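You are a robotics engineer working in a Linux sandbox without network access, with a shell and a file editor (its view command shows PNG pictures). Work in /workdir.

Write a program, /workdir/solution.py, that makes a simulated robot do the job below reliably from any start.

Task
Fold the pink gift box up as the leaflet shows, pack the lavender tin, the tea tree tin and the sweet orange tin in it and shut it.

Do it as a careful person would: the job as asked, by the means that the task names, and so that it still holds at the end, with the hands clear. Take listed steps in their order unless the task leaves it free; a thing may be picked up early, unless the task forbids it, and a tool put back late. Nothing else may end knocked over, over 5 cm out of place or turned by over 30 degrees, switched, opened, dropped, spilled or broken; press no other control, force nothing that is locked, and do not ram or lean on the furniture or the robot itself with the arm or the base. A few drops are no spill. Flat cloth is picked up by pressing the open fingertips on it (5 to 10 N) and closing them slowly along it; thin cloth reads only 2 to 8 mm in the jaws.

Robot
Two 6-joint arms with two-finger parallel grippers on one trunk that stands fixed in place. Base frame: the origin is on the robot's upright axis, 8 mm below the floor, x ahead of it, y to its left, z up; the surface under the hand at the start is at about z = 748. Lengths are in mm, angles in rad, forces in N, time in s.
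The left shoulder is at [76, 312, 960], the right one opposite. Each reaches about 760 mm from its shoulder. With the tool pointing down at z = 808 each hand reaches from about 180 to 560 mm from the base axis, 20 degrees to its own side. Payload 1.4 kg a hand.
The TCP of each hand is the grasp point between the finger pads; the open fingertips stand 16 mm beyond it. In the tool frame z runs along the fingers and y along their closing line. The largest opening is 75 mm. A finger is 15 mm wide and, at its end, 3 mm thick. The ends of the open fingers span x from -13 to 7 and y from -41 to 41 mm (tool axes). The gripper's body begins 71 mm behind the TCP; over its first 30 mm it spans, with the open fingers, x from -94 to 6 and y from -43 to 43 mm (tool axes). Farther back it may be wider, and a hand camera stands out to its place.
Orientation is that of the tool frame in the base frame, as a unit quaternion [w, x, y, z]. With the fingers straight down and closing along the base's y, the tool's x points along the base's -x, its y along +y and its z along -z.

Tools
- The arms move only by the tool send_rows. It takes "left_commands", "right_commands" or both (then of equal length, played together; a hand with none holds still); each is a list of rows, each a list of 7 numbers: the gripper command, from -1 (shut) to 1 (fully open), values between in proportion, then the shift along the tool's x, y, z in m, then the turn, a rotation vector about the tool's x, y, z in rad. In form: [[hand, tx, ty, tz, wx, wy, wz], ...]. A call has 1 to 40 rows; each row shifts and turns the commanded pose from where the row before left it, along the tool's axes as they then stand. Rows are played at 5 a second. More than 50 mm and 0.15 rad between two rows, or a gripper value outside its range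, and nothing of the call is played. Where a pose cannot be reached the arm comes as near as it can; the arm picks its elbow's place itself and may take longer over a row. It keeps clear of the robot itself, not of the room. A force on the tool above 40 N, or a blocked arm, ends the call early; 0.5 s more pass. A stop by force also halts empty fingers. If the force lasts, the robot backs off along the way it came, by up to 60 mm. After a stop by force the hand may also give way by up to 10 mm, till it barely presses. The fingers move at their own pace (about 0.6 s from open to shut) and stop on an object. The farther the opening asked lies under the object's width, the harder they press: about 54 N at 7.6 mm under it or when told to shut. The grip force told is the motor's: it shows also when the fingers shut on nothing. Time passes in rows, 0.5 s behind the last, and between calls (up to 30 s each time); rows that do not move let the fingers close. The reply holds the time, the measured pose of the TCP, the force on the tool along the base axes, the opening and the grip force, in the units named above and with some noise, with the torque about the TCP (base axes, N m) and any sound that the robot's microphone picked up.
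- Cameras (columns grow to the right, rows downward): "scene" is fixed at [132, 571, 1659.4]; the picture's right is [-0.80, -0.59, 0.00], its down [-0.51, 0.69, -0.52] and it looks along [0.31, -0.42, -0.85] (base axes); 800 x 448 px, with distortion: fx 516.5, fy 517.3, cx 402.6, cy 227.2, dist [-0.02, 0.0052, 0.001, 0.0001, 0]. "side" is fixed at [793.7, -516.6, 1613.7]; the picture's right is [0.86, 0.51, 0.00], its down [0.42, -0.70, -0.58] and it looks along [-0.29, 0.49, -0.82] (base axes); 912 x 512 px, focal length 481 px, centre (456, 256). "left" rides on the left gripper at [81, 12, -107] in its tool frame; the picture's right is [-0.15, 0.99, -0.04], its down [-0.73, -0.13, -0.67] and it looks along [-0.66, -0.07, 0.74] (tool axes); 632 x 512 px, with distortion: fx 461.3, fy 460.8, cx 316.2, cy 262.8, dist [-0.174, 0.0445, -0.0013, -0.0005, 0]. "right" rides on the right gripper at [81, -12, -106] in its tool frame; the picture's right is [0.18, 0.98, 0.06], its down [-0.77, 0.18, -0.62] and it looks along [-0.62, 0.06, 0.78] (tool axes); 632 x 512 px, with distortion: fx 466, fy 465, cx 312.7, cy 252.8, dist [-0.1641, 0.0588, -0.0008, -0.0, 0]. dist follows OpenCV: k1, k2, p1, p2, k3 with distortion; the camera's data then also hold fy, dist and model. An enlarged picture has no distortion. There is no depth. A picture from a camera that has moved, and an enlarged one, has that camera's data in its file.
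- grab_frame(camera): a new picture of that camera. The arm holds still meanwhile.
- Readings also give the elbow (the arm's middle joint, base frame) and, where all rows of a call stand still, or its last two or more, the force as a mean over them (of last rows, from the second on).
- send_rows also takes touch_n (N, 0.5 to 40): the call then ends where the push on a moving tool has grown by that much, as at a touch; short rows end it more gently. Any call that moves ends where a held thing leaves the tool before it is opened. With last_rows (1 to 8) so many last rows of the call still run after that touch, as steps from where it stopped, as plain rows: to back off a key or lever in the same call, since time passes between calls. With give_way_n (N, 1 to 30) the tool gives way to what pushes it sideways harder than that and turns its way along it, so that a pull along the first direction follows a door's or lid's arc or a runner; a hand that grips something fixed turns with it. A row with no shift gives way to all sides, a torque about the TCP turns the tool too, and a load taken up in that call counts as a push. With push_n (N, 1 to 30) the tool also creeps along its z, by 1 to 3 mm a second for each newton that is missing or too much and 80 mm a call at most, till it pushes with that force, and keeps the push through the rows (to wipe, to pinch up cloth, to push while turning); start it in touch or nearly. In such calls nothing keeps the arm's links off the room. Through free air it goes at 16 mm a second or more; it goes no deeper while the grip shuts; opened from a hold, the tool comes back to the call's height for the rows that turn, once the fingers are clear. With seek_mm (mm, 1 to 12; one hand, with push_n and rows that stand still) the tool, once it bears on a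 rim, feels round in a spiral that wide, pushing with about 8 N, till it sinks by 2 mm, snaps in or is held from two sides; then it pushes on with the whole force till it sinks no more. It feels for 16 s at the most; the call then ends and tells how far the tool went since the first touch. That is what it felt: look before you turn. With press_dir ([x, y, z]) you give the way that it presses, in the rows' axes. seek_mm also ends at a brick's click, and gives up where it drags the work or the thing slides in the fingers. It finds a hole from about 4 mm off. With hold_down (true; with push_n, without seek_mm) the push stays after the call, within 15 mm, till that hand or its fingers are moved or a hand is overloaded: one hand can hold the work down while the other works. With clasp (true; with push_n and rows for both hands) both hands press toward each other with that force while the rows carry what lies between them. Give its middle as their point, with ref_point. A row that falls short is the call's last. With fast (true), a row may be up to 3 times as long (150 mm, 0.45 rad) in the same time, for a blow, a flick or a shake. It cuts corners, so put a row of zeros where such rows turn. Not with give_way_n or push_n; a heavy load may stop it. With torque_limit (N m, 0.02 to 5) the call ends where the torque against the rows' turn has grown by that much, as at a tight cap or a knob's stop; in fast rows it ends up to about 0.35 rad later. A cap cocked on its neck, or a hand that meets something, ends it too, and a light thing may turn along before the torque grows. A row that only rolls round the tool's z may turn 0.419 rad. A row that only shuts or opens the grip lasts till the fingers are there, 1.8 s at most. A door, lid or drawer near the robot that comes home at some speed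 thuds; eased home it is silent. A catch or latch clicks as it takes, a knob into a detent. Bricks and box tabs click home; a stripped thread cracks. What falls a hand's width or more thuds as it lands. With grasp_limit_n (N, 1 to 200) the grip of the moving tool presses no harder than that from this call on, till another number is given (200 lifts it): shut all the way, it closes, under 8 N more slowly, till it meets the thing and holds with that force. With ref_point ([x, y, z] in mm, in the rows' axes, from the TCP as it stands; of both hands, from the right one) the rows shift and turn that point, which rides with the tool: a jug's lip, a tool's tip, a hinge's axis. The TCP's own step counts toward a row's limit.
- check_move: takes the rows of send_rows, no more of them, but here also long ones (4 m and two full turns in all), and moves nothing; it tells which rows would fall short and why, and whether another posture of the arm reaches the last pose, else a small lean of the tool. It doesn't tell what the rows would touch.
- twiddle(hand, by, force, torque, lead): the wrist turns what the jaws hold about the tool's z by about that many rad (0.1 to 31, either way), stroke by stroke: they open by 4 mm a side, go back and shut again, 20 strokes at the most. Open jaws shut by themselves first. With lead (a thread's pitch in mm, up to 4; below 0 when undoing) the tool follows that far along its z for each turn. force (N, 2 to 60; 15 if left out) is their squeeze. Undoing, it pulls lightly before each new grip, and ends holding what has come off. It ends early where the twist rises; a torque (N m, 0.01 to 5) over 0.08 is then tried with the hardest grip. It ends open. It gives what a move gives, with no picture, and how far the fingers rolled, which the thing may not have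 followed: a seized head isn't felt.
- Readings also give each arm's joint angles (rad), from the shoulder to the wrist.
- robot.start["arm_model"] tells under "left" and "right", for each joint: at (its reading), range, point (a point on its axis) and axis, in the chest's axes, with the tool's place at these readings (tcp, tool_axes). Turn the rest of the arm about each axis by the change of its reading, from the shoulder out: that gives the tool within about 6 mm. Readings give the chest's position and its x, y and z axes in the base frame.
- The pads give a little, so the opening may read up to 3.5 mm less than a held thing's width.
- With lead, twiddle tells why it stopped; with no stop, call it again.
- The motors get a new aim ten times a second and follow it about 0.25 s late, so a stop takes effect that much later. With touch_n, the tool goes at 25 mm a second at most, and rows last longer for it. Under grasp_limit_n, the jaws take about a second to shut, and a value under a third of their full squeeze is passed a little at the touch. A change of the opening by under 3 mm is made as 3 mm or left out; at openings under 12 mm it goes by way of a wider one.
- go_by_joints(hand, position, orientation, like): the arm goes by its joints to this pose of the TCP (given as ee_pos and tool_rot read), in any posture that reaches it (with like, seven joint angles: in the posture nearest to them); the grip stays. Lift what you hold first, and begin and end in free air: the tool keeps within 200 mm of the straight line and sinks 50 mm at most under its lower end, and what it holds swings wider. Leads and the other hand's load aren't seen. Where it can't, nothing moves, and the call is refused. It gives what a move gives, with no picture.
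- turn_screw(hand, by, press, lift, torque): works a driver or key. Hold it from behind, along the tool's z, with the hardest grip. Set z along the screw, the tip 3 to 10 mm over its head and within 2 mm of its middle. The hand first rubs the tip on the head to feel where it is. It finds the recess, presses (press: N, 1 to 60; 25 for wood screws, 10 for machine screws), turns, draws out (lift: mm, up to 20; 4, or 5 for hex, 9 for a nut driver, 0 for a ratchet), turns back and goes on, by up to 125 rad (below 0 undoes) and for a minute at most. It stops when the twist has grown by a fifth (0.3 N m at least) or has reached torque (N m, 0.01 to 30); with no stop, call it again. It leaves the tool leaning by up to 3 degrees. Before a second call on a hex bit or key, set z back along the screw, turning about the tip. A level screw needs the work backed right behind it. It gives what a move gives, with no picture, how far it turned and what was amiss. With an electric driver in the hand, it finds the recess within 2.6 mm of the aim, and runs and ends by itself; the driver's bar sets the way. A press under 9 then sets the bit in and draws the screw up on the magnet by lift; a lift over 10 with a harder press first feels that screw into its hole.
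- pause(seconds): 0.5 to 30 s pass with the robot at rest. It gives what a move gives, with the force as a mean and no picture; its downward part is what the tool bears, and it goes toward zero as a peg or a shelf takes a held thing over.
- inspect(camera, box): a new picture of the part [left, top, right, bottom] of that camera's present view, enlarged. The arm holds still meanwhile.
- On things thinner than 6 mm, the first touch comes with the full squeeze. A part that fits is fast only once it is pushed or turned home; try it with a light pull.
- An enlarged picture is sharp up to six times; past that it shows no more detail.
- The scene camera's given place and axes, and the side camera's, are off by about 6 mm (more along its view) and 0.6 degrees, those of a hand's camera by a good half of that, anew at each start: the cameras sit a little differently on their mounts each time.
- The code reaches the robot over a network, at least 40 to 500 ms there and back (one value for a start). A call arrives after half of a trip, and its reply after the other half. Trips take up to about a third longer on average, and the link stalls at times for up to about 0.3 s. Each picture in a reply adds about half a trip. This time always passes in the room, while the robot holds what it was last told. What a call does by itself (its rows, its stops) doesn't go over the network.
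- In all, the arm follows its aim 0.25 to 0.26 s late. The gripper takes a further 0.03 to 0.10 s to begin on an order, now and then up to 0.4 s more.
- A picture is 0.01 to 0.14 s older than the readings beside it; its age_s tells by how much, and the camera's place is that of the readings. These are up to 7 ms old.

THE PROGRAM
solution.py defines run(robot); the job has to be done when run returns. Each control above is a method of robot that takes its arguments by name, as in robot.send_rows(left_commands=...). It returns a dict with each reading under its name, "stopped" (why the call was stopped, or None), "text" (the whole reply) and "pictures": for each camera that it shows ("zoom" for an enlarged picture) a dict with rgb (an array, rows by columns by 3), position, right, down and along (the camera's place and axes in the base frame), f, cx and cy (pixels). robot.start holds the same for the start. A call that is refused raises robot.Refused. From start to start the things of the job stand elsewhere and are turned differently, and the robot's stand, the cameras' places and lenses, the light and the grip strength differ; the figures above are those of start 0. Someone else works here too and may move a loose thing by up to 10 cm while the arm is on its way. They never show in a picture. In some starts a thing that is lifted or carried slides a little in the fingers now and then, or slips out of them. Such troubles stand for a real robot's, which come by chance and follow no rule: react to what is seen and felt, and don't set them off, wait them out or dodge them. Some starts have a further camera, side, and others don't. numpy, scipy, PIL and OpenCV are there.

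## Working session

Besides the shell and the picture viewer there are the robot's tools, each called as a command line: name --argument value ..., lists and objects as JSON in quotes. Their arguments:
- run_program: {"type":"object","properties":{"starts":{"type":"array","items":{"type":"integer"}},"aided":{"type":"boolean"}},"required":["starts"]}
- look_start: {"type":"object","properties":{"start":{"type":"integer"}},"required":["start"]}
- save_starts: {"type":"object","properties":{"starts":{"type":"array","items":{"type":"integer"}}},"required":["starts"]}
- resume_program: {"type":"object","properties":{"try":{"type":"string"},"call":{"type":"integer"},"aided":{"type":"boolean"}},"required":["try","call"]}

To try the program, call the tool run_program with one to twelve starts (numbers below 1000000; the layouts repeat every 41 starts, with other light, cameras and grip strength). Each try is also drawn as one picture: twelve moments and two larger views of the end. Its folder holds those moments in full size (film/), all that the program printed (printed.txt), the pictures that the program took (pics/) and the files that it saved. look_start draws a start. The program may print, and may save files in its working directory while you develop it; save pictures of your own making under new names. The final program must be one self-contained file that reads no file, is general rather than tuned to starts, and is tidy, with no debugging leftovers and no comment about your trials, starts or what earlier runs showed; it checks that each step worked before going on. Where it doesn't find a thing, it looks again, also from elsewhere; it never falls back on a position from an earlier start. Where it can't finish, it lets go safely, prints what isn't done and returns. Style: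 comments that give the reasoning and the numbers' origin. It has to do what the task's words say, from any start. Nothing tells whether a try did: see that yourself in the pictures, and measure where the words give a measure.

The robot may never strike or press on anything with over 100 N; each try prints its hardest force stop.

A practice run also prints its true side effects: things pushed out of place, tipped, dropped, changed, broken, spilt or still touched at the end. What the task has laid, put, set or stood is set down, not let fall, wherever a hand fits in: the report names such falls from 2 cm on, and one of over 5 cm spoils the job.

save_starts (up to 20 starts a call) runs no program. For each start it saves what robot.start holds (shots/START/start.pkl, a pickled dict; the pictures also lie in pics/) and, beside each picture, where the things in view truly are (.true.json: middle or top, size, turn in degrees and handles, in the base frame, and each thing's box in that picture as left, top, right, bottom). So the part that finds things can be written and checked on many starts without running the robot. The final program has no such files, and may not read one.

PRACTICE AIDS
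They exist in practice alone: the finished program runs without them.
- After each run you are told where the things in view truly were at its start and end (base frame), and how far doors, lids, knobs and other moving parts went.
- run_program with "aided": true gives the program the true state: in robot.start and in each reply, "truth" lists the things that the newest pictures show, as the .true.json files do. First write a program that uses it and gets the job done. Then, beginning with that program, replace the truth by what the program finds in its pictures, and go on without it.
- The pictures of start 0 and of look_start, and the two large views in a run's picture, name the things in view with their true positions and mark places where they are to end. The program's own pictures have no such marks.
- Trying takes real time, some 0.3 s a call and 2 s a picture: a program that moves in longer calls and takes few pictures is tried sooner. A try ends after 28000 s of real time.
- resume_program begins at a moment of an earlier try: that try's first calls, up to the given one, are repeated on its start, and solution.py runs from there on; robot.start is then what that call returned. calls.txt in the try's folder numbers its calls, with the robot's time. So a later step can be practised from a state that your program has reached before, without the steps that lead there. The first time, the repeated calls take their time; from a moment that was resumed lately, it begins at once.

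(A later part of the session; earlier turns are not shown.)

```bash
cd /workdir && wc -l src/*.py && cat dev/mk.sh && cat dev/ed.py && cat src/40_arm.py
```

```text
   126 src/10_kin.py
   118 src/20_box.py
   269 src/30_world.py
   230 src/35_edges.py
   100 src/37_table.py
   215 src/40_arm.py
   235 src/50_plan.py
   155 src/55_look.py
   135 src/60_fold.py
   116 src/65_push.py
   136 src/70_front.py
   149 src/75_carry.py
   143 src/78_tins.py
   210 src/80_lid.py
   152 src/90_main.py
  2489 total
#!/bin/bash
# dev/mk.sh EXPERIMENT [RUN CALL]: builds solution.py = src + devtools + experiment
cd /workdir; (cat src/*.py dev/devtools.py; sed "s/RUN/$2/; s/CALL/$3/" dev/$1.py) > solution.py; python3 -m py_compile solution.py
def sub(f,a,b):
    f='/workdir/'+f; s=open(f).read(); assert s.count(a)==1,(s.count(a),a); open(f,'w').write(s.replace(a,b,1))
def between(f,a,b,new):
    f='/workdir/'+f; s=open(f).read(); i=s.index(a); j=s.index(b,i+1) if b else len(s); open(f,'w').write(s[:i]+new+s[j:])


# ---------------------------------------------------------------------------
# Moving the arms
# ---------------------------------------------------------------------------

STIFFNESS = np.array([80, 80, 80, 10, 10, 10]) * 1e3    # N mm per rad, from pressing on the table
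STICTION = np.array([4, 14, 9, 8, 9, 7]) * 1e-3         # rad that each joint trails its command
FLEX = 0.085            # the gears give by this share of what the motors do, unseen by the readings
MOST_LAG = 178.0        # mm; a tool that lags its command by about 200 counts as blocked
FULL_OPENING = 75.0


def quaternion(R):
    vector = rotvec(R)
    angle = np.linalg.norm(vector)
    return [float(v) for v in np.r_[np.cos(angle / 2), np.sin(angle / 2) * unit(vector)]]


class Arm:
    """One arm: its readings, the pose last commanded, and paths turned into rows."""

    def __init__(self, belief, hand, start):
        self.belief, self.hand, self.chain = belief, hand, belief.chains[hand]
        self.read(start)
        self.command = self.q.copy()        # joints of the commanded pose
        self.goal = self.q.copy()           # joints that this command is meant to give
        self.heading = np.zeros(6)          # which way each joint last moved, -1 to 1
        self.droop = np.zeros(6)            # what each joint has been found to fall short by
        self.force = np.zeros(3)            # what the fingertip is told to press with
        self.bearing = 0.0                  # where between the fingers, along the tool's y
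        self.grip = FULL_OPENING
        self.adrift = True                  # the robot's commanded pose may differ from ours
        self.aim = self.q.copy()            # the last goal that was tried for
        self.shunned = []                   # such goals at which the present step has failed
        picture = start["pictures"][hand]
        p, R = self.chain.forward(self.q)
        axes = np.array([picture[key] for key in ("right", "down", "along")]).T
        self.mount = R.T @ (picture["position"] - p), R.T @ axes

    def read(self, reply):
        q = self.chain.from_reading(reply[self.hand + "_joint angles"])
        # The angles are rounded to 1 mrad, the position more finely: let it correct them.
        J = self.chain.tip_jacobian(q)
        miss = reply[self.hand + "_ee_pos"] - self.chain.forward(q)[0]
        self.q = q + J @ np.linalg.solve(J.T @ J + 1e4 * np.eye(3), miss)
        self.opening = reply[self.hand + "_opening"]
        self.squeeze = reply[self.hand + "_grasp_force"]
        self.felt = np.array(reply[self.hand + "_force"], float)

    def give(self, q, force):
        """How far the motors lag their command while the fingertip presses with that force."""
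        J = self.chain.tip_jacobian(q, self.bearing)
        return (J @ np.asarray(force, float)[..., None])[..., 0] / STIFFNESS

    def slack(self):
        """True less read angles from the load, and from 0.15 degrees of play in the first gear."""
        return self.heading * [-0.0026, 0, 0, 0, 0, 0] - FLEX * self.give(self.q, self.force)

    def pose(self, q=None):
        """True fingertip and tool axes, by default as now read."""
        p, R = self.belief.tool_pose(self.hand, self.q + self.slack() if q is None else q)
        return p + R @ TIP, R

    def loaded(self, q, force):
        """The command under which the fingertip, held at joints q, presses with that force."""
        give = (1 + FLEX) * self.give(q, force)
        lag = np.linalg.norm(self.chain.forward(q + give)[0] - self.chain.forward(q)[0], axis=-1, keepdims=True)
        return q + give * MOST_LAG / np.maximum(lag, MOST_LAG)

    def joints(self, tips, axes):
        return self.belief.joints_for(self.hand, np.asarray(tips, float), np.asarray(axes))

    def rest(self):
        """Joint angles that fold the arm away to its own side, with the hand high up."""
        return np.array([0.35 * np.sign(self.chain.base[1]), 0.0, 1.75, 1.25, 0.0, 0.0])

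    def line(self, poses, step=15.0):
        """Joint goals, one a row, along straight lines through these (fingertip, axes) poses."""
        tips, axes = [], []
        tip, R = self.pose(self.goal)
        for next_tip, next_R in poses:
            turn = rotvec(next_R @ R.T)
            count = int(np.ceil(max(np.linalg.norm(next_tip - tip), 170 * np.linalg.norm(turn), 0.1) / step))
            for share in np.arange(1, count + 1) / count:
                tips.append(tip + share * (next_tip - tip))
                axes.append(rot(share * turn) @ R)
            tip, R = next_tip, next_R
        goals, room = self.joints(tips, axes)
        if room.min() < -0.02:
            raise Failed(f"the {self.hand} hand cannot reach along its way")
        return goals

    def swing(self, goal):
        """Joint goals straight to the given one, eased at both ends."""
        coarse = self.chain.forward(np.linspace(self.goal, goal, 9))
        length = max(np.linalg.norm(np.diff(coarse[0], axis=0), axis=1).sum() / 26,
                     sum(np.linalg.norm(rotvec(b @ a.T)) for a, b in zip(coarse[1], coarse[1][1:])) / 0.085)
        share = np.linspace(0, 1, int(length) + 3)[1:, None]
        return self.goal + share ** 2 * (3 - 2 * share) * (goal - self.goal)

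    def rows(self, goal, force, grip):
        """Rows that lead the soft joints to the goal, ahead by their friction and load."""
        self.heading = np.clip(self.heading + (goal - self.goal) / 0.003, -1, 1)
        self.aim, self.goal, self.force, self.grip = goal, goal, force, float(np.clip(grip, 0, FULL_OPENING))
        command = self.loaded(goal, force) + STICTION * self.heading + self.droop
        return self.rows_to(np.clip(command, self.chain.low + 0.03, self.chain.high - 0.03))

    def steps(self, goals, forces=None, grips=None):
        """(joint goal, fingertip force, opening) for each row; the last two stay if not given."""
        return list(zip(goals, np.broadcast_to(self.force if forces is None else forces, (len(goals), 3)),
                        np.broadcast_to(self.grip if grips is None else grips, len(goals))))

    def relax(self):
        """After a stop the robot counts its rows from about where the arm has got to."""
        self.command, self.goal, self.force = self.q.copy(), self.q.copy(), np.zeros(3)
        self.adrift = True

    def rows_to(self, command):
        (p, next_p), (R, next_R) = self.chain.forward(np.array([self.command, command]))
        shift, turn = R.T @ (next_p - p), rotvec(R.T @ next_R)
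        if np.linalg.norm(shift) > 48 or np.linalg.norm(turn) > 0.145:      # a row's limits
            return self.rows_to((self.command + command) / 2) + self.rows_to(command)
        self.command = command
        return [[2 * self.grip / FULL_OPENING - 1, *map(float, shift / 1000), *map(float, turn)]]


class Rig:
    """Both arms and the cameras, with the belief that they feed."""

    def __init__(self, robot):
        self.robot = robot
        self.belief = Belief(robot.start)
        self.arms = {hand: Arm(self.belief, hand, robot.start) for hand in HANDS}
        self.left, self.right = self.arms["left"], self.arms["right"]
        self.clicked = False                # the microphone has heard the front's tabs go home
        self.set_down = set()               # the tins that were still in the fingers where they were let go

    def other(self, arm):
        return self.left if arm is self.right else self.right

    def take(self, reply):
        for arm in self.arms.values():
            arm.read(reply)
            if reply["stopped"]:
                arm.relax()
        self.clicked |= bool(re.search("heard:.*click", reply["text"]))

    def wait(self, seconds):
        reply = self.robot.pause(seconds=seconds)
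        self.take(reply)
        if reply["stopped"]:
            raise Failed(reply["stopped"])

    def play(self, steps, slips=10, **options):
        """Run the steps of one arm, or equally many of both at once."""
        done, count = 0, min(map(len, steps.values()))
        while done < count:
            before = {arm: dict(vars(arm)) for arm in steps}
            rows, reached = {arm.hand + "_commands": [] for arm in steps}, []
            while done < count and len(reached) < 33:   # a step may take several of the 40 rows
                parts = [arm.rows(*steps[arm][done]) for arm in steps]
                done += 1
                reached += [done] * max(map(len, parts))
                for own, part in zip(rows.values(), parts):
                    own += part + [part[-1][:1] + [0.0] * 6] * (len(reached) - len(own) - len(part))
            # A row that falls short would shift all later ones, so none may.
            verdict = self.robot.check_move(**rows)["text"]
            short = re.search(r"would fall short\D*(\d+)", verdict)
            if short:
                for arm, state in before.items():
                    vars(arm).update(state, aim=steps[arm][reached[:int(short[1])][-1] - 1][0])
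                raise Failed(verdict)
            reply = self.robot.send_rows(**rows, **options)
            self.take(reply)
            if reply["stopped"] or "out of reach" in reply["text"]:
                for arm in steps:
                    arm.relax()
                # Card that comes off one finger in the course of a fold ends a call too.
                slip = re.search(r"stopped in row (\d+).*left the tool", reply["text"])
                if not (slip and slips):
                    raise Failed(reply["stopped"] or "an arm fell short")
                done = min(reached[:int(slip[1])][-1], count - 1)
                slips -= 1

    def anchor(self, arm):
        """Rows are relative, so tell the robot outright which pose they are to count from."""
        p, R = arm.chain.forward(arm.q)
        with contextlib.suppress(self.robot.Refused):       # too close to the other arm just now
            reply = self.robot.go_by_joints(hand=arm.hand, position=[float(v) for v in p], orientation=quaternion(R))
            arm.relax()
            self.take(reply)
            arm.adrift = False

    def move(self, arm, goals, forces=None, grips=None, **options):
        self.play({arm: arm.steps(goals, forces, grips)}, **options)

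    def travel(self, arm, goals):
        """A move that ends in free air, where any miss tells how the joints droop."""
        self.move(arm, goals, np.zeros(3))
        if np.linalg.norm(arm.pose()[0] - arm.pose(arm.goal)[0]) > 14:
            raise Failed(f"the {arm.hand} hand has met something")
        arm.droop = arm.droop + 0.3 * np.clip(arm.goal - arm.q, -0.008, 0.008)

    def view(self, camera, box=None):
        """A new picture, or an enlarged part of one, with the arms blanked out."""
        if box is None:
            picture = self.robot.grab_frame(camera=camera)["pictures"][camera]
        else:
            picture = self.robot.inspect(camera=camera, box=box)["pictures"]["zoom"]
        view = View(self.belief, camera, picture, self.arms.get(camera))
        for arm in self.arms.values():
            if arm.hand != camera:
                view.hide(balls(arm.chain, arm.q, arm.opening), RADII)
        return view
```

```bash
cd /workdir && cat src/90_main.py src/60_fold.py
```

```text
# ---------------------------------------------------------------------------
# The job
# ---------------------------------------------------------------------------

def lift_off(rig, arm):
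    """Take the push off a hand, set down any tin that it holds, open it and lift it."""
    tip, axes = arm.pose()
    arm.goal, arm.bearing = arm.q + arm.slack(), 0.0
    rig.move(arm, [arm.goal] * 3, np.outer([0.6, 0.25, 0], arm.force))
    if arm.squeeze > 20 and abs(arm.opening - 2 * TIN_RADIUS) < 5:
        rig.move(arm, arm.line([(np.r_[tip[:2], rig.belief.table() + 5], axes)], 6))
        arm.goal = arm.q + arm.slack()
    if arm.opening > 1:
        rig.move(arm, [arm.goal] * 2, None, [arm.grip, min(arm.opening + 45, FULL_OPENING)])
    try:
        rise(rig, arm)
    except Failed:          # the shoulder and the elbow can always lift the hand
        rig.move(arm, arm.swing(arm.goal - [0, 0.3, 0.15, 0, 0, 0]), np.zeros(3))


def withdraw(rig):
    """Take both hands up, the one that holds the box down last; one that is hemmed in waits its turn."""
    down = sorted(rig.arms.values(), key=lambda arm: arm.opening < 1)
    for arm in 3 * down:
        if arm in down:
            try:
                lift_off(rig, arm)
                down.remove(arm)
            except Failed:
                rig.anchor(arm)
    rig.belief.nudged(15.0)


def attempt(rig, step, *details):
    """Try a step once, and see what has come of it."""
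    try:
        make_room(rig, lambda: step(rig, *details))
        perform(step(rig, *details))
        for arm in rig.arms.values():
            arm.shunned = []
    except (Failed, rig.robot.Refused) as trouble:
        print("trouble:", trouble)
        for arm in rig.arms.values():       # so that the next try goes about it differently
            arm.shunned.append(arm.aim)
        P("TROUBLE", trouble, traceback.format_exc().count("\n"), [f.name for f in traceback.extract_tb(trouble.__traceback__)])  # DEV
        withdraw(rig)
    for arm in rig.arms.values():
        if arm.adrift:
            rig.anchor(arm)
    rig.belief.nudged(3.0)
    rig.belief.doubt([name for name, spread in rig.belief.spreads().items() if 0 < spread < rad(3)], 1.5)
    observe(rig)


def achieve(rig, done, step, *details, tries=4):
    for _ in range(tries):
        if done():
            return
        attempt(rig, step, *details)
    if not done():
        raise Failed(f"{tries} tries did not do it")


def stands(rig, name, degrees):
    return lambda: rig.belief.angles()[name] > rad(degrees)


def fold_up(rig, name, fold, least):
    """Fold a panel over to `fold` degrees, or farther if it then springs back to under `least`."""
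    short = 0.0             # what is let pass once further strokes gain nothing
    for _ in range(10):
        before = np.degrees(rig.belief.angles()[name])
        if before > least - short:
            return
        attempt(rig, raise_panel, name, rad(min(fold, 175)))
        short += 2.5 * (before > least - 10)
        if before > 20:
            fold += np.clip((least + 4 - np.degrees(rig.belief.angles()[name])) / 0.64, 0, 10)
    raise Failed(f"the {name} does not stay up")


def fold_sides(rig):
    for name in sorted(("side+", "side-"), key=lambda name: -next(raise_panel(rig, name, 0))):
        fold_up(rig, name, 163, 86)


def fold_ears(rig):
    for name in ("front ear+", "front ear-", "back ear+", "back ear-"):
        achieve(rig, stands(rig, name, 76), fold_ear, name)


def fold_front(rig):
    achieve(rig, lambda: inner_height(rig.belief) > 11, raise_panel, "inner", rad(50))
    for tried in range(7):
        attempt(rig, roll_front)
        if front_stands(rig.belief):
            attempt(rig, press_front)
        if front_stands(rig.belief) and (rig.clicked or tried > 1):
            return
    raise Failed("the front's tabs do not click home")


def fold_lid(rig):
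    fold_up(rig, "wing+", 156, 84)
    fold_up(rig, "wing-", 156, 84)
    fold_up(rig, "flap", 121, 58)


def fold_back(rig):
    achieve(rig, stands(rig, "back", 9), lift_back)
    achieve(rig, stands(rig, "back", 33), raise_back)


def pack_tins(rig):
    for name in 2 * list(TIN_RINGS):        # the second round makes sure that all are still there
        for tried in range(9):
            locate_tin(rig, name)
            # A tin that has only fallen into the box is taken up and set down, if that can be done.
            if packed(rig.belief, name) and (name in rig.set_down or tried > 4):
                rig.set_down.add(name)
                break
            attempt(rig, pack_tin, name, tried < 3)
        else:
            raise Failed(f"the {name} does not get into the box")


def shut_box(rig):
    for _ in range(6):
        attempt(rig, press_lid if lid_slope(rig.belief) > rad(70) else close_lid)
        if lid_slope(rig.belief) > rad(86):
            return
    raise Failed("the lid does not stay shut")


STAGES = [("finding the things", survey), ("folding the sides up", fold_sides), ("folding the ears in", fold_ears),
          ("rolling the front wall in", fold_front), ("folding the lid's wings and flap", fold_lid),
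          ("raising the back wall", fold_back), ("packing the tins", pack_tins), ("shutting the lid", shut_box)]


def run(robot):
    rig = Rig(robot)
    for number, (_, stage) in enumerate(STAGES):
        try:
            stage(rig)
        except (Failed, robot.Refused) as trouble:
            print(f"Not done: {', '.join(name for name, _ in STAGES[number:])} ({trouble}).")
            withdraw(rig)
            break
    for arm in rig.arms.values():
        park(rig, arm)


# ---------------------------------------------------------------------------
# Folding a panel up from the table with one hand
#
# The card springs back to 0.58 of a fold's angle beyond the first 15 degrees. A panel that is
# to stand upright by itself therefore has to be folded right over and pressed flat.
# ---------------------------------------------------------------------------

PRESS = 24.0            # N; with a friction of 0.5, finger and table then each bear 12 N sideways
LEVEL = rad(-2)         # the lean at which one open finger is on the card, the other on the table
LEAN = rad(40)          # leaning farther, the inner fingertip digs into the card


def sprung(angle):
    return 0.64 * (angle - rad(12))


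class Straddle:
    """Hand poses with one finger on either side of a crease that lies on the table.

    Places are complex numbers: outward from the crease, and up. A positive lean tips the hand
    inward, `pitch` tips it along the crease, and `roll` is the side that its camera is on.
    """

    def __init__(self, arm, name, along, roll, pitch=0.0):
        self.arm, self.name, self.panel = arm, name, PANELS[name]
        self.origin = self.panel.pivot + along * np.abs(self.panel.axis)
        self.upright = rot(self.panel.outward * pitch) @ frame(-Z, roll * self.panel.axis)
        self.outer = self.upright[:, 1] @ self.panel.outward    # the outer finger's side in the tool
        outline = self.panel.outline.astype(np.float32)
        self.depth = max(depth for depth in np.arange(38, 51, 0.25) if cv2.pointPolygonTest(
            outline, tuple((self.origin + depth * self.panel.outward)[:2]), False) >= 0)

    def edge(self, angles=None):
        R, t = panel_poses({**self.arm.belief.angles(), **(angles or {})})[self.name]
        edge = R @ (self.origin + self.depth * self.panel.outward) + t - self.origin
        return edge @ self.panel.outward + 1j * edge[2]

    def force(self, inward, down):
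        return -inward * self.arm.belief.box_pose()[1] @ self.panel.outward - down * Z

    def pose(self, place, lean, aside=0.0):
        """The middle between the fingertips lies `aside` from the place, towards the outer one."""
        origin, turn = self.arm.belief.box_pose()
        axes = turn @ rot(self.panel.axis * lean) @ self.upright
        point = self.origin + place.real * self.panel.outward + place.imag * Z
        corner = 7 * np.clip(5 * self.upright[2, 0], -1, 1)     # a pitched finger touches with this
        return origin + turn @ point + axes @ [-corner, self.outer * aside, 0], axes

    def heeled(self, lean, opening):
        """The pose with the inner fingertip on its spot."""
        return self.pose(SKIN * 1j - self.heel, lean, opening / 2)

    def stroke(self, leans):
        """Poses that turn about the inner fingertip while the outer pad carries the edge."""
        edge = self.edge()
        heel = self.heel = min(FULL_OPENING - 5 - edge.real, self.depth - 2.5)
        poses = [self.heeled(LEVEL, FULL_OPENING)]
        for lean in leans:
            crease = heel * np.exp(-1j * (lean - LEVEL))
            span = crease.real + np.sqrt(max(self.depth ** 2 - (edge.imag - crease.imag) ** 2, 0))
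            poses.append(self.heeled(lean, span))
        return poses

    def room(self):
        """Room for prying, to the robot's own limits and to the card that already stands."""
        tips, axes = map(np.array, zip(*self.stroke([LEAN / 2, LEAN]) + [self.heeled(LEAN, 15)]))
        belief = self.arm.belief
        card = belief.card([name for name in NAMES if name not in carried(self.name)])
        card = card[card[:, 2] > belief.table() + 12]
        room = leeway(self.arm, tips, axes, -PRESS * Z, [FULL_OPENING] * 3 + [15])[0].min()
        if len(card):
            room = min([room] + [2 * hand_gap(card, *self.heeled(lean, opening), opening) for lean, opening
                                 in ((LEVEL, FULL_OPENING), (LEAN, FULL_OPENING), (LEAN, 20))])
        return room


def pry(rig, hand, angle):
    """Raise a panel's edge: no finger fits under flat card, so friction has to lift it.

    The inner finger presses the neighbouring panel down, the outer one squeezes the cut edge,
    and the hand tips inward.
    """
    arm = hand.arm
    tip, axes = hand.stroke([])[0]
    sink(rig, arm, tip + 12 * Z, axes)
    land(rig, arm, tip, axes)
    miss = arm.pose()[0] - tip
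    poses = [(tip + miss, axes) for tip, axes in hand.stroke(np.linspace(LEVEL, LEAN, 9))[1:]]
    arm.bearing = -28 * hand.outer          # leaves an eighth of the push on the outer finger
    rig.move(arm, [arm.goal] * 3, np.outer([0.5, 0.75, 1], -PRESS * Z))
    arm.grip = min(hand.heel * np.sin(angle) / np.sin(angle - LEAN + LEVEL), 38)
    rig.move(arm, arm.line(poses[:1] * 4), hand.force(6.5, PRESS), grasp_limit_n=13)
    arm.bearing = -42 * hand.outer          # beyond the inner finger, to lift with the outer one
    rig.move(arm, arm.line(poses[1:], 10), hand.force(6.5, PRESS - 2))
    rig.wait(5)                             # a crease takes its set within seconds
    S(rig, "dwell")  # DEV
    # Open and come upright about the inner fingertip, which would drag the card if it moved.
    openings = np.r_[np.linspace(arm.opening, FULL_OPENING, 5)[1:], [FULL_OPENING] * 5]
    leans = np.r_[[LEAN] * 3, np.linspace(LEAN, rad(8), 6)]
    miss = arm.pose()[0] - hand.heeled(LEAN, arm.opening)[0]
    tips, axes = zip(*map(hand.heeled, leans, openings))
    arm.bearing = -33 * hand.outer
    rig.move(arm, arm.joints(tips + miss, axes)[0], np.outer([15] + [10] * 6 + [5, 0], -Z), openings)
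    arm.bearing = 0.0


# Where along each crease its panel has a straight edge to squeeze.
PRY_SPOTS = {"side": (0, -20, 20), "inner": (20, -20), "wing": (180, 172, 190), "flap": (0, -30, 30)}


def raise_panel(rig, name, angle):
    """One stroke towards folding a panel over to that angle; from flat it gets to about 60 degrees."""
    belief = rig.belief
    hands = [Straddle(*choice) for choice in itertools.product(
        rig.arms.values(), [name], PRY_SPOTS[name.strip("+-")], (1, -1), rad([0, -10, 10]))]
    scores = [worth(hand.room()) - 30 * abs(hand.upright[2, 0])
              - 0.08 * np.linalg.norm(np.abs(hand.origin) - np.abs(hands[0].origin)) for hand in hands]
    yield max(scores)
    hand = hands[np.argmax(scores)]
    park(rig, rig.other(hand.arm))
    come_over(rig, hand.arm, *hand.stroke([])[0], FULL_OPENING)
    glance(rig, hand.arm)
    belief.doubt(carried(name), 20)
    belief.doubt(["front", "top"] if name == "inner" else [], 3)
    pry(rig, hand, angle)
    belief.expect(name, min(sprung(angle), 2.5 * belief.angles()[name] + rad(25)), 25)
    belief.nudged(5.0)
    rise(rig, hand.arm)


def grid(xs, ys):
    """Spots on the inner face of the flat blank."""
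    return np.array([[x, y, SKIN] for x in xs for y in ys], float)
```

```bash
cd /workdir && cat src/50_plan.py src/55_look.py
```

```text
# ---------------------------------------------------------------------------
# Choosing how to hold a hand
# ---------------------------------------------------------------------------

# Balls (x, y, z, radius) that cover the arm, fitted to where check_move reports a meeting.
TOOL_BALLS = np.array(
    [[-8, 0, -18, 14], [-12, 0, -45, 20], [-50, 0, -55, 18], [-44, 0, -110, 32], [-44, 0, -143, 28],
     [-44, 0, -169, 35], [86, 0, -112, 24], [45, 0, -114, 10]]
    + [[x, y, -80, 14] for x in (-6, -44, -84) for y in (-32, 32)]
    + [[x, y, -60, 16] for x in (-8, -80) for y in (-14, 14)], float)
FINGER_BALLS = np.r_[np.zeros((len(TOOL_BALLS) - 4, 3)), [-Y, Y, -Y, Y]] / 2    # shift per mm of opening
HAND_BALLS = np.r_[TOOL_BALLS, [[x, side * y, z, r] for x, y, z, r in ((0, 2, 10, 7), (-14, 6, -25, 14))
                                for side in (-1, 1)]]
HAND_SHIFTS = np.r_[FINGER_BALLS, FINGER_BALLS[-4:]]
WRIST_BALLS = np.array([[-70, 0, -3, 48], [-45, 0, -41, 28], [0, 0, -72, 51]], float)
FOREARM_BALLS = np.array([[0, 0, 0, 54], [-52, 0, 25, 56], [-55, 0, 85, 44], [-58, 0, 140, 38],
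                          [-60, 0, 195, 40]], float)
RADII = np.r_[np.r_[TOOL_BALLS, WRIST_BALLS, FOREARM_BALLS][:, 3], 50]       # the last: upper arm
SHELF_FRONT, SHELF_LOW, SHELF_HIGH = 162, 777, 858      # the robot's own base plate


def balls(chain, q, opening):
    """Middles of the balls at joint angles q."""
    p, R = chain.forward(q)
    links = chain.links(q)
    fore, wrist = (about(2, q[..., 0]) @ about(1, q[..., 1:last].sum(-1)) for last in (3, 4))
    return np.concatenate([p[..., None, :] + (TOOL_BALLS[:, :3] + opening * FINGER_BALLS) @ R.swapaxes(-1, -2),
                           links[..., 3:, :] + WRIST_BALLS[:, :3] @ wrist.swapaxes(-1, -2),
                           links[..., 1:2, :] + FOREARM_BALLS[:, :3] @ fore.swapaxes(-1, -2),
                           0.3 * links[..., :1, :] + 0.7 * links[..., 1:2, :]], axis=-2)


def arm_gap(first, second):
    """Least distance between two arms' balls."""
    square = ((first ** 2).sum(-1)[..., None] + (second ** 2).sum(-1)[..., None, :]
              - 2 * first @ second.swapaxes(-1, -2))
    return (np.sqrt(np.maximum(square, 0)) - RADII[:, None] - RADII).min((-1, -2))


def body_gap(chain, centres):
    """Least distance of an arm's balls from the base plate, and of its hand's from its own shoulder."""
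    height = np.maximum(np.maximum(centres[..., 2] - SHELF_HIGH, SHELF_LOW - centres[..., 2]), 0)
    shelf = np.hypot(np.maximum(centres[..., 0] - SHELF_FRONT, 0), height) - RADII
    shoulder = np.linalg.norm((centres - chain.base)[..., :2], axis=-1) - RADII - 85
    return np.minimum(shelf.min(-1), shoulder[..., :len(TOOL_BALLS)].min(-1))


def hand_gap(points, tips, axes, opening=0.0):
    """Least distance from the points to the hand, for each pose of its fingertip."""
    local = (points - tips[..., None, :]).astype(np.float32) @ axes.astype(np.float32)
    x, y, back = local[..., 0], np.abs(local[..., 1]), -local[..., 2]
    thickness = np.clip(0.415 * back - 3.5, 3.1 + 0.175 * back, 24)
    finger = np.max([-back, back - 90, x - 7, -0.83 * (x + 7 + 0.68 * back),
                     opening / 2 - y - 50 * (opening == 0), 0.95 * (y - opening / 2 - thickness)], axis=0)
    body = np.max([72 - back, back - 215, x - 7, -94 - x, y - 43], axis=0)
    camera = np.sqrt((x - 86) ** 2 + y ** 2 + (back - 128) ** 2) - 26
    return np.minimum(np.minimum(finger, body), camera).min(-1)


def standing(axes):
    """From the shut fingertips' lowest corner to their middle."""
    return (axes @ (np.clip(5 * axes[..., 2, :], -1, 1) * [7, 3.1, 0])[..., None])[..., 0]


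def leeway(arm, tips, axes, forces=np.zeros(3), opening=0.0, tray=True):
    """Room (mm) that poses leave to the robot's limits, the table and its clutter; and their balls.

    The robot checks the commanded pose, which a pressing arm lags well behind, so both count.
    """
    chain, belief, opening = arm.chain, arm.belief, np.asarray(opening, float)[..., None, None]
    q, room = arm.joints(tips, axes)
    command = arm.loaded(q, forces)
    room = np.minimum(room, np.minimum(command - chain.low + [0, 0, 0.1, 0, 0, 0], chain.high - command).min(-1))
    centres = balls(chain, np.stack([q, command], axis=-2), opening[..., None])
    above = (centres[..., 0, 3:, 2] - RADII[3:]).min(-1) - belief.table()
    rooms = [250 * room - 8, body_gap(chain, centres).min(-1) - 6, 1.5 * above - 6]
    rooms += [100 * np.linalg.norm(q - posture, axis=-1) - 3 for posture in arm.shunned]
    if belief.clutter:
        hand = tips[..., None, :] + (HAND_BALLS[:, :3] + opening * HAND_SHIFTS) @ axes.swapaxes(-1, -2)
        rooms.append((belief.clutter.gap(hand, tray) - HAND_BALLS[:, 3]).min(-1))
    return np.min(rooms, axis=0), centres


def orientations(directions, rolls, spread):
    """Tool axes spread evenly over the ways of pointing down, to a lean whose cosine is 1 - spread."""
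    number = np.arange(directions)[:, None]
    tilt, heading = np.arccos(1 - spread * number / directions), number * np.pi * (3 - 5 ** 0.5)
    roll = np.arange(rolls) * 2 * np.pi / rolls
    return (about(2, heading) @ about(1, np.pi - tilt) @ about(2, roll + heading)).reshape(-1, 3, 3)


# A finger that is pressed down while it leans far onto its back digs into the card.
ORIENTATIONS = np.array([axes for axes in orientations(70, 12, 0.58) if abs(axes[2, 1]) < 0.6])
HOVER = 115.0           # fingertips travel this high over the table


def free_height(belief):
    return max(belief.table() + HOVER, belief.card()[:, 2].max() + 30)


def hover(arm, tip, axes):
    """A place in free air over the tip, drawn in towards the arm as far as its reach needs."""
    inward = unit((arm.chain.base - tip) * [1, 1, 0])
    top = max(free_height(arm.belief), tip[2] + 20)
    shifts = np.array([0, 15, -15, 30, -30, 45, 60, 80])
    places = np.r_[tip[:2], top] + shifts[:, None] * inward
    return places[np.argmax(np.minimum(leeway(arm, places, axes)[0], 25) - 0.1 * np.abs(shifts))]


def swing_gap(rig, arm, first, last):
    """Least room on a swing from one set of joint angles to another."""
    q = np.linspace(first, last, 14)
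    p, axes = rig.belief.tool_pose(arm.hand, q)
    tips, centres, other = p + axes @ TIP, balls(arm.chain, q, arm.grip), rig.other(arm)
    others = balls(other.chain, np.array([other.goal, other.command]), other.grip)
    return min(arm_gap(centres[:, None], others).min(), body_gap(arm.chain, centres).min(),
               hand_gap(rig.belief.card(), tips, axes, arm.grip).min(),
               tips[:, 2].min() - rig.belief.table() - 70)


def swing_to(rig, arm, goal):
    """Take a hand from free air to these joint angles, by a detour where the way is tight."""
    middle = (arm.goal + goal) / 2
    routes = [[goal], [middle - [0, 0.25, 0, 0, 0, 0], goal], [(middle + arm.rest()) / 2, goal],
              [arm.rest(), goal]]
    gaps = [min(swing_gap(rig, arm, a, b) for a, b in zip([arm.goal] + route, route)) for route in routes]
    for stop in routes[np.argmax(np.minimum(gaps, 25) - np.arange(len(routes)))]:
        rig.travel(arm, arm.swing(stop))


def rise(rig, arm):
    """Lift a hand straight off the work and on into free air."""
    tip, axes = arm.pose(arm.goal)
    top = hover(arm, tip, axes)
    if top[2] > tip[2] + 21:
        halfway = tip + (top - tip) * [0.25, 0.25, 0.5]
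        rig.travel(arm, arm.line([(halfway, axes), (top, axes)]))


def come_over(rig, arm, tip, axes, opening=0.0):
    rise(rig, arm)
    arm.grip = opening
    swing_to(rig, arm, arm.joints(hover(arm, tip, axes), axes)[0])


def sink(rig, arm, tip, axes):
    """Lower a hand that hovers over the tip, slowing down at the end."""
    top = arm.pose(arm.goal)[0]
    way = [tip + (top - tip) * [0.25, 0.25, 0.5], tip + 5 * Z, tip]
    rig.travel(arm, arm.line([(place, axes) for place in way]))


def park(rig, arm):
    rise(rig, arm)
    if np.abs(arm.goal - arm.rest()).max() > 0.1:
        swing_to(rig, arm, arm.rest())


def shut(rig, arm, force):
    """Close the fingers, which is slow under a limit, until they press."""
    for _ in range(6):
        rig.move(arm, [arm.goal], None, 0.0, grasp_limit_n=force)
        if arm.squeeze > 0.4 * force or arm.opening < 1:
            return


def land(rig, arm, tip, axes):
    """Set the fingers down in this pose, where they must find something to stand on."""
    goals = arm.line([(tip, axes)], 3.5)
    rig.move(arm, np.r_[goals, goals[-1:]], np.r_[np.zeros((len(goals), 3)), [-2.5 * Z]])
    softness = arm.chain.tip_jacobian(arm.goal)[:, 2] @ arm.give(arm.goal, Z)    # mm per N in free air
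    for force in (5, 7.5):
        height = arm.pose()[0][2]
        rig.move(arm, [arm.goal], -force * Z)
        if height - arm.pose()[0][2] < 0.25 * 2.5 * softness and abs(height - tip[2]) < 9:
            arm.goal = arm.q + arm.slack()
            rig.belief.touched(arm.hand, arm.goal, tip[2] - rig.belief.table())
            return
    raise Failed(f"the {arm.hand} hand did not come down on the card")


class Holds:
    """The best few hundred ways for an arm to press on one of these spots, clear of the card.

    Each duty is a shift from the spot and a force there, which the hand has to manage as it is turned.
    """

    def __init__(self, arm, spots, prices, card, duties):
        tips = spots[:, None] + standing(ORIENTATIONS)
        reach = arm.joints(tips, ORIENTATIONS)[1]
        spot, turn = np.nonzero(reach >= min(0.08, reach.max()))
        tips, axes = tips[spot, turn], ORIENTATIONS[turn]
        rooms, centres = zip(*(leeway(arm, tips + shift, axes, force) for shift, force in duties))
        room, centres = np.min(rooms, axis=0), np.stack(centres, axis=1)
        card = card[card[:, 2] > arm.belief.table() + 25][::2]
        if len(card):
            room = np.minimum(room, 2 * hand_gap(card, tips, axes) - 10)
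        price = prices[spot] + 12 * (1 + axes[:, 2, 2])     # an upright hand presses more truly
        order = np.argsort(price - worth(room))
        good = max(np.sum(room > 5), 50)
        keep = order[:good:1 + good // 400]
        self.spot, self.axes, self.room, self.price, self.centres = (
            part[keep] for part in (spot, axes, room, price, centres.astype(np.float32)))

    def best(self, others):
        """Score, spot number and axes of the hold that best keeps off the other arm's balls."""
        room = self.room
        for other in others.astype(np.float32):
            room = np.minimum(room, arm_gap(self.centres, other).min((1, 2)) - 12)
        score = worth(room) - self.price
        return score.max(), self.spot[score.argmax()], self.axes[score.argmax()]


def worth(room):
    """Room counts fully up to 15 mm and hardly beyond 40; a lack of it counts tenfold."""
    return np.interp(room, [-1000, 0, 15, 40], [-10000, 0, 15, 22])


def hold(rig, arm, spot, axes, force):
    """Press the box onto the table with the shut fingers."""
    come_over(rig, arm, rig.belief.on_panel("floor", spot), axes)
    glance(rig, arm)
    tip = rig.belief.on_panel("floor", spot) + standing(axes)
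    sink(rig, arm, tip + 12 * Z, axes)
    land(rig, arm, tip, axes)
    rig.move(arm, [arm.goal] * 3, np.outer([0.5, 0.75, 1], -force * Z))
    rig.belief.nudged(2.0)


def let_go(rig, arm):
    """Take the push off a hand, so that it does not spring, and lift it."""
    rig.move(arm, [arm.goal] * 3, np.outer([0.6, 0.25, 0], arm.force))
    rise(rig, arm)


# ---------------------------------------------------------------------------
# Looking
# ---------------------------------------------------------------------------

def find_box(view):
    """Search a whole picture for the box, folded as it is believed to be, and note its place."""
    belief, cell, half = view.belief, 7, 46
    pink, valid = view.from_above(view.pink, cell)
    if valid.sum() < 500:
        return False
    valid = valid.astype(np.float32)
    pink = np.clip(pink, *np.percentile(pink[valid > 0], [20, 97])).astype(np.float32) * valid
    ray, poses, best = belief.box_pose()[0] - view.pose()[0], panel_poses(belief.angles()), (0, None)
    for yaw in rad(np.arange(0, 360, 4)):
        shape = np.zeros((2 * half + 1,) * 2, np.float32)
        for name, (R, t) in poses.items():
            corners = (PANELS[name].outline @ R[:, :2].T + t) @ about(2, yaw).T
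            corners = (corners - np.outer(corners[:, 2], ray / ray[2]))[:, 1::-1] / cell + half
            cv2.fillPoly(shape, [np.round(corners).astype(np.int32)], 1)
        # The correlation of the box's outline with pinkness, over the cells in view around it.
        around = cv2.dilate(shape, np.ones((9, 9)))
        inner, whole, inner_sum, whole_sum, squares = (
            cv2.filter2D(image, -1, kernel, borderType=cv2.BORDER_CONSTANT) for image, kernel in
            ((valid, shape), (valid + 1e-4, around), (pink, shape), (pink, around), (pink ** 2, around)))
        spread = (inner - inner ** 2 / whole + 30) * (squares - whole_sum ** 2 / whole + 3)
        score = (inner_sum - inner * whole_sum / whole) / np.sqrt(np.maximum(spread, 1))
        if score.max() > best[0]:
            best = score.max(), np.r_[CORNER + cell * np.array(np.unravel_index(score.argmax(), score.shape)), yaw]
    if best[0] < 0.6:
        return False
    before, index = belief.snapshot(), np.r_[view.index, belief.at["box"]]
    belief.reset(belief.at["box"][[0, 1, 3]], best[1], [200, 200, 1])

    def in_camera(x):
        """The search gives the place only relative to this camera, whose own is uncertain."""
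        (position, axes), (origin, turn) = view.pose(x), belief.box_pose(x)
        ray = axes @ aim
        miss = origin - position - ray * (origin - position)[2] / ray[2]
        return np.r_[miss[:2], axes @ heading @ turn[:, 1]]

    position, axes = view.pose()
    aim, heading = (belief.box_pose()[0] - position) @ axes, belief.box_pose()[1][:, 0] @ axes
    belief.update(index, belief.jacobian(in_camera, belief.x, index), np.zeros(3), [5, 5, 0.04])
    if not recognise([view]):
        belief.restore(before)
        return False
    return True


def glance(rig, arm):
    """Look at the box from where the hand is, just before that goes down to it."""
    belief, view = rig.belief, rig.view(arm.hand)
    before = belief.snapshot()
    agreed = fit_box(view)
    found = edges_found(view, belief.x)
    if len(found) > 40 and max(agreed, found.sum()) < 0.45 * len(found):
        belief.restore(before)
        raise Failed("the box is not as it was")


def close_up(rig, target):
    """The fixed camera's enlarged picture of 200 mm around the target."""
    view = View(rig.belief, "scene", rig.robot.start["pictures"]["scene"])
    size = np.array(view.rgb.shape[1::-1])
    half = size * min(0.5, 200 * view.focal[1] / np.linalg.norm(target - view.position) / size[1])
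    middle = np.clip(view.pixels(target), half, size - half)
    return rig.view("scene", [int(v) for v in np.r_[middle - half, middle + half]])


def look_at(rig, arm, target, distance, shun=()):
    """Take a picture of the target from above, or aslant in a posture unlike the shunned ones."""
    position, lens = arm.mount
    axes = orientations(110, 16, 0.75)
    rays = axes @ lens @ unit([0, -0.18, 1])        # the fingers hide the picture's lower half
    tips = target - distance * rays + axes @ (TIP - position)
    (q, _), (room, centres), other = arm.joints(tips, axes), leeway(arm, tips, axes), rig.other(arm)
    room = np.min([room, arm_gap(centres[:, 0], balls(other.chain, other.goal, other.grip)) - 20,
                   tips[:, 2] - free_height(rig.belief)], axis=0)
    price = np.arccos(np.clip(-rays[:, 2], -1, 1)) + 0.1 * np.linalg.norm(q - arm.goal, axis=1)
    if len(shun):
        price = 5 * np.maximum(price, 0.9) - np.linalg.norm((q[:, None] - shun) * [1, 1, 1, 1, 1, 0.5], axis=2).min(1)
    rise(rig, arm)
    swing_to(rig, arm, q[np.argmax(worth(room) - 25 * price)])
    return rig.view(arm.hand)


def sweep(rig):
    """Pictures of the table within reach, one after the other; the first four cover most of it."""
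    for x, y in ((400, 80), (420, 320), (420, -200), (420, -420), (560, 160), (540, 400), (300, 200),
                 (560, -80), (300, -20), (340, 480), (540, -380), (320, -560)):
        arm = rig.left if y > -50 else rig.right
        park(rig, rig.other(arm))
        yield look_at(rig, arm, np.array([x, y, rig.belief.table()]), 400)


def search_box(rig):
    """Find the box with the fixed camera, or else by looking over the table with the hands."""
    for arm in rig.arms.values():
        park(rig, arm)
    if not (find_box(rig.view("scene")) or any(map(find_box, sweep(rig)))):
        raise Failed("the box is nowhere to be seen")


def observe(rig):
    """Look the box over until its place and all its creases are known."""
    belief, postures = rig.belief, []
    for attempt in range(5):
        unsure = [name for name, spread in belief.spreads().items()
                  if spread > LOOSE or any(name in outcome for outcome in belief.outcomes[1:])]
        target = sum(card.min(0) + card.max(0) for card in (belief.card(), belief.card(unsure or NAMES))) / 4
        arm = min(rig.arms.values(), key=lambda arm: np.linalg.norm(arm.chain.base - target))
        park(rig, rig.other(arm))
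        views = [look_at(rig, arm, target, 370, shun=postures), close_up(rig, target)]
        postures.append(arm.goal)
        if not recognise(views):
            belief.doubt(belief.folded(), 15)
            if not any(map(find_box, views)):
                search_box(rig)
        elif attempt > 0 or max(belief.spreads().values()) < LOOSE:
            for name, spread in belief.spreads().items():
                if spread > LOOSE:          # hidden from all sides
                    belief.expect(name, belief.angles()[name], 3)
            if rig.set_down:
                belief.tins.update(find_tins(views[0]))
            return
    raise Failed("the box does not look as it should")


def survey(rig):
    """Learn both arms' errors from pictures of the flat blank, whose shape is known, and map the table."""
    belief, views = rig.belief, []
    for arm in rig.arms.values():
        fit_fingers(View(belief, arm.hand, rig.robot.start["pictures"][arm.hand], arm), arm.opening)
        rig.anchor(arm)
        arm.grip = 0.0
    search_box(rig)
    views.append(rig.view("scene"))
    for arm in (rig.right, rig.left):
        park(rig, rig.other(arm))
        postures = []
        for distance in (400, 330, 300, 280, 280):
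            views.append(look_at(rig, arm, belief.on_panel("floor", 30 * Y), distance, shun=postures))
            postures.append(arm.goal)
            if not recognise(views[-1:]):
                find_box(views[-1])
    for number, view in enumerate(sweep(rig)):
        views.append(view)
        belief.tins.update(find_tins(view))
        if number >= 3 and len(belief.tins) == len(TIN_RINGS):
            break
    if not belief.tins:
        raise Failed("the tins are nowhere to be seen")
    belief.clutter = Clutter(views, belief.tins.values())
```

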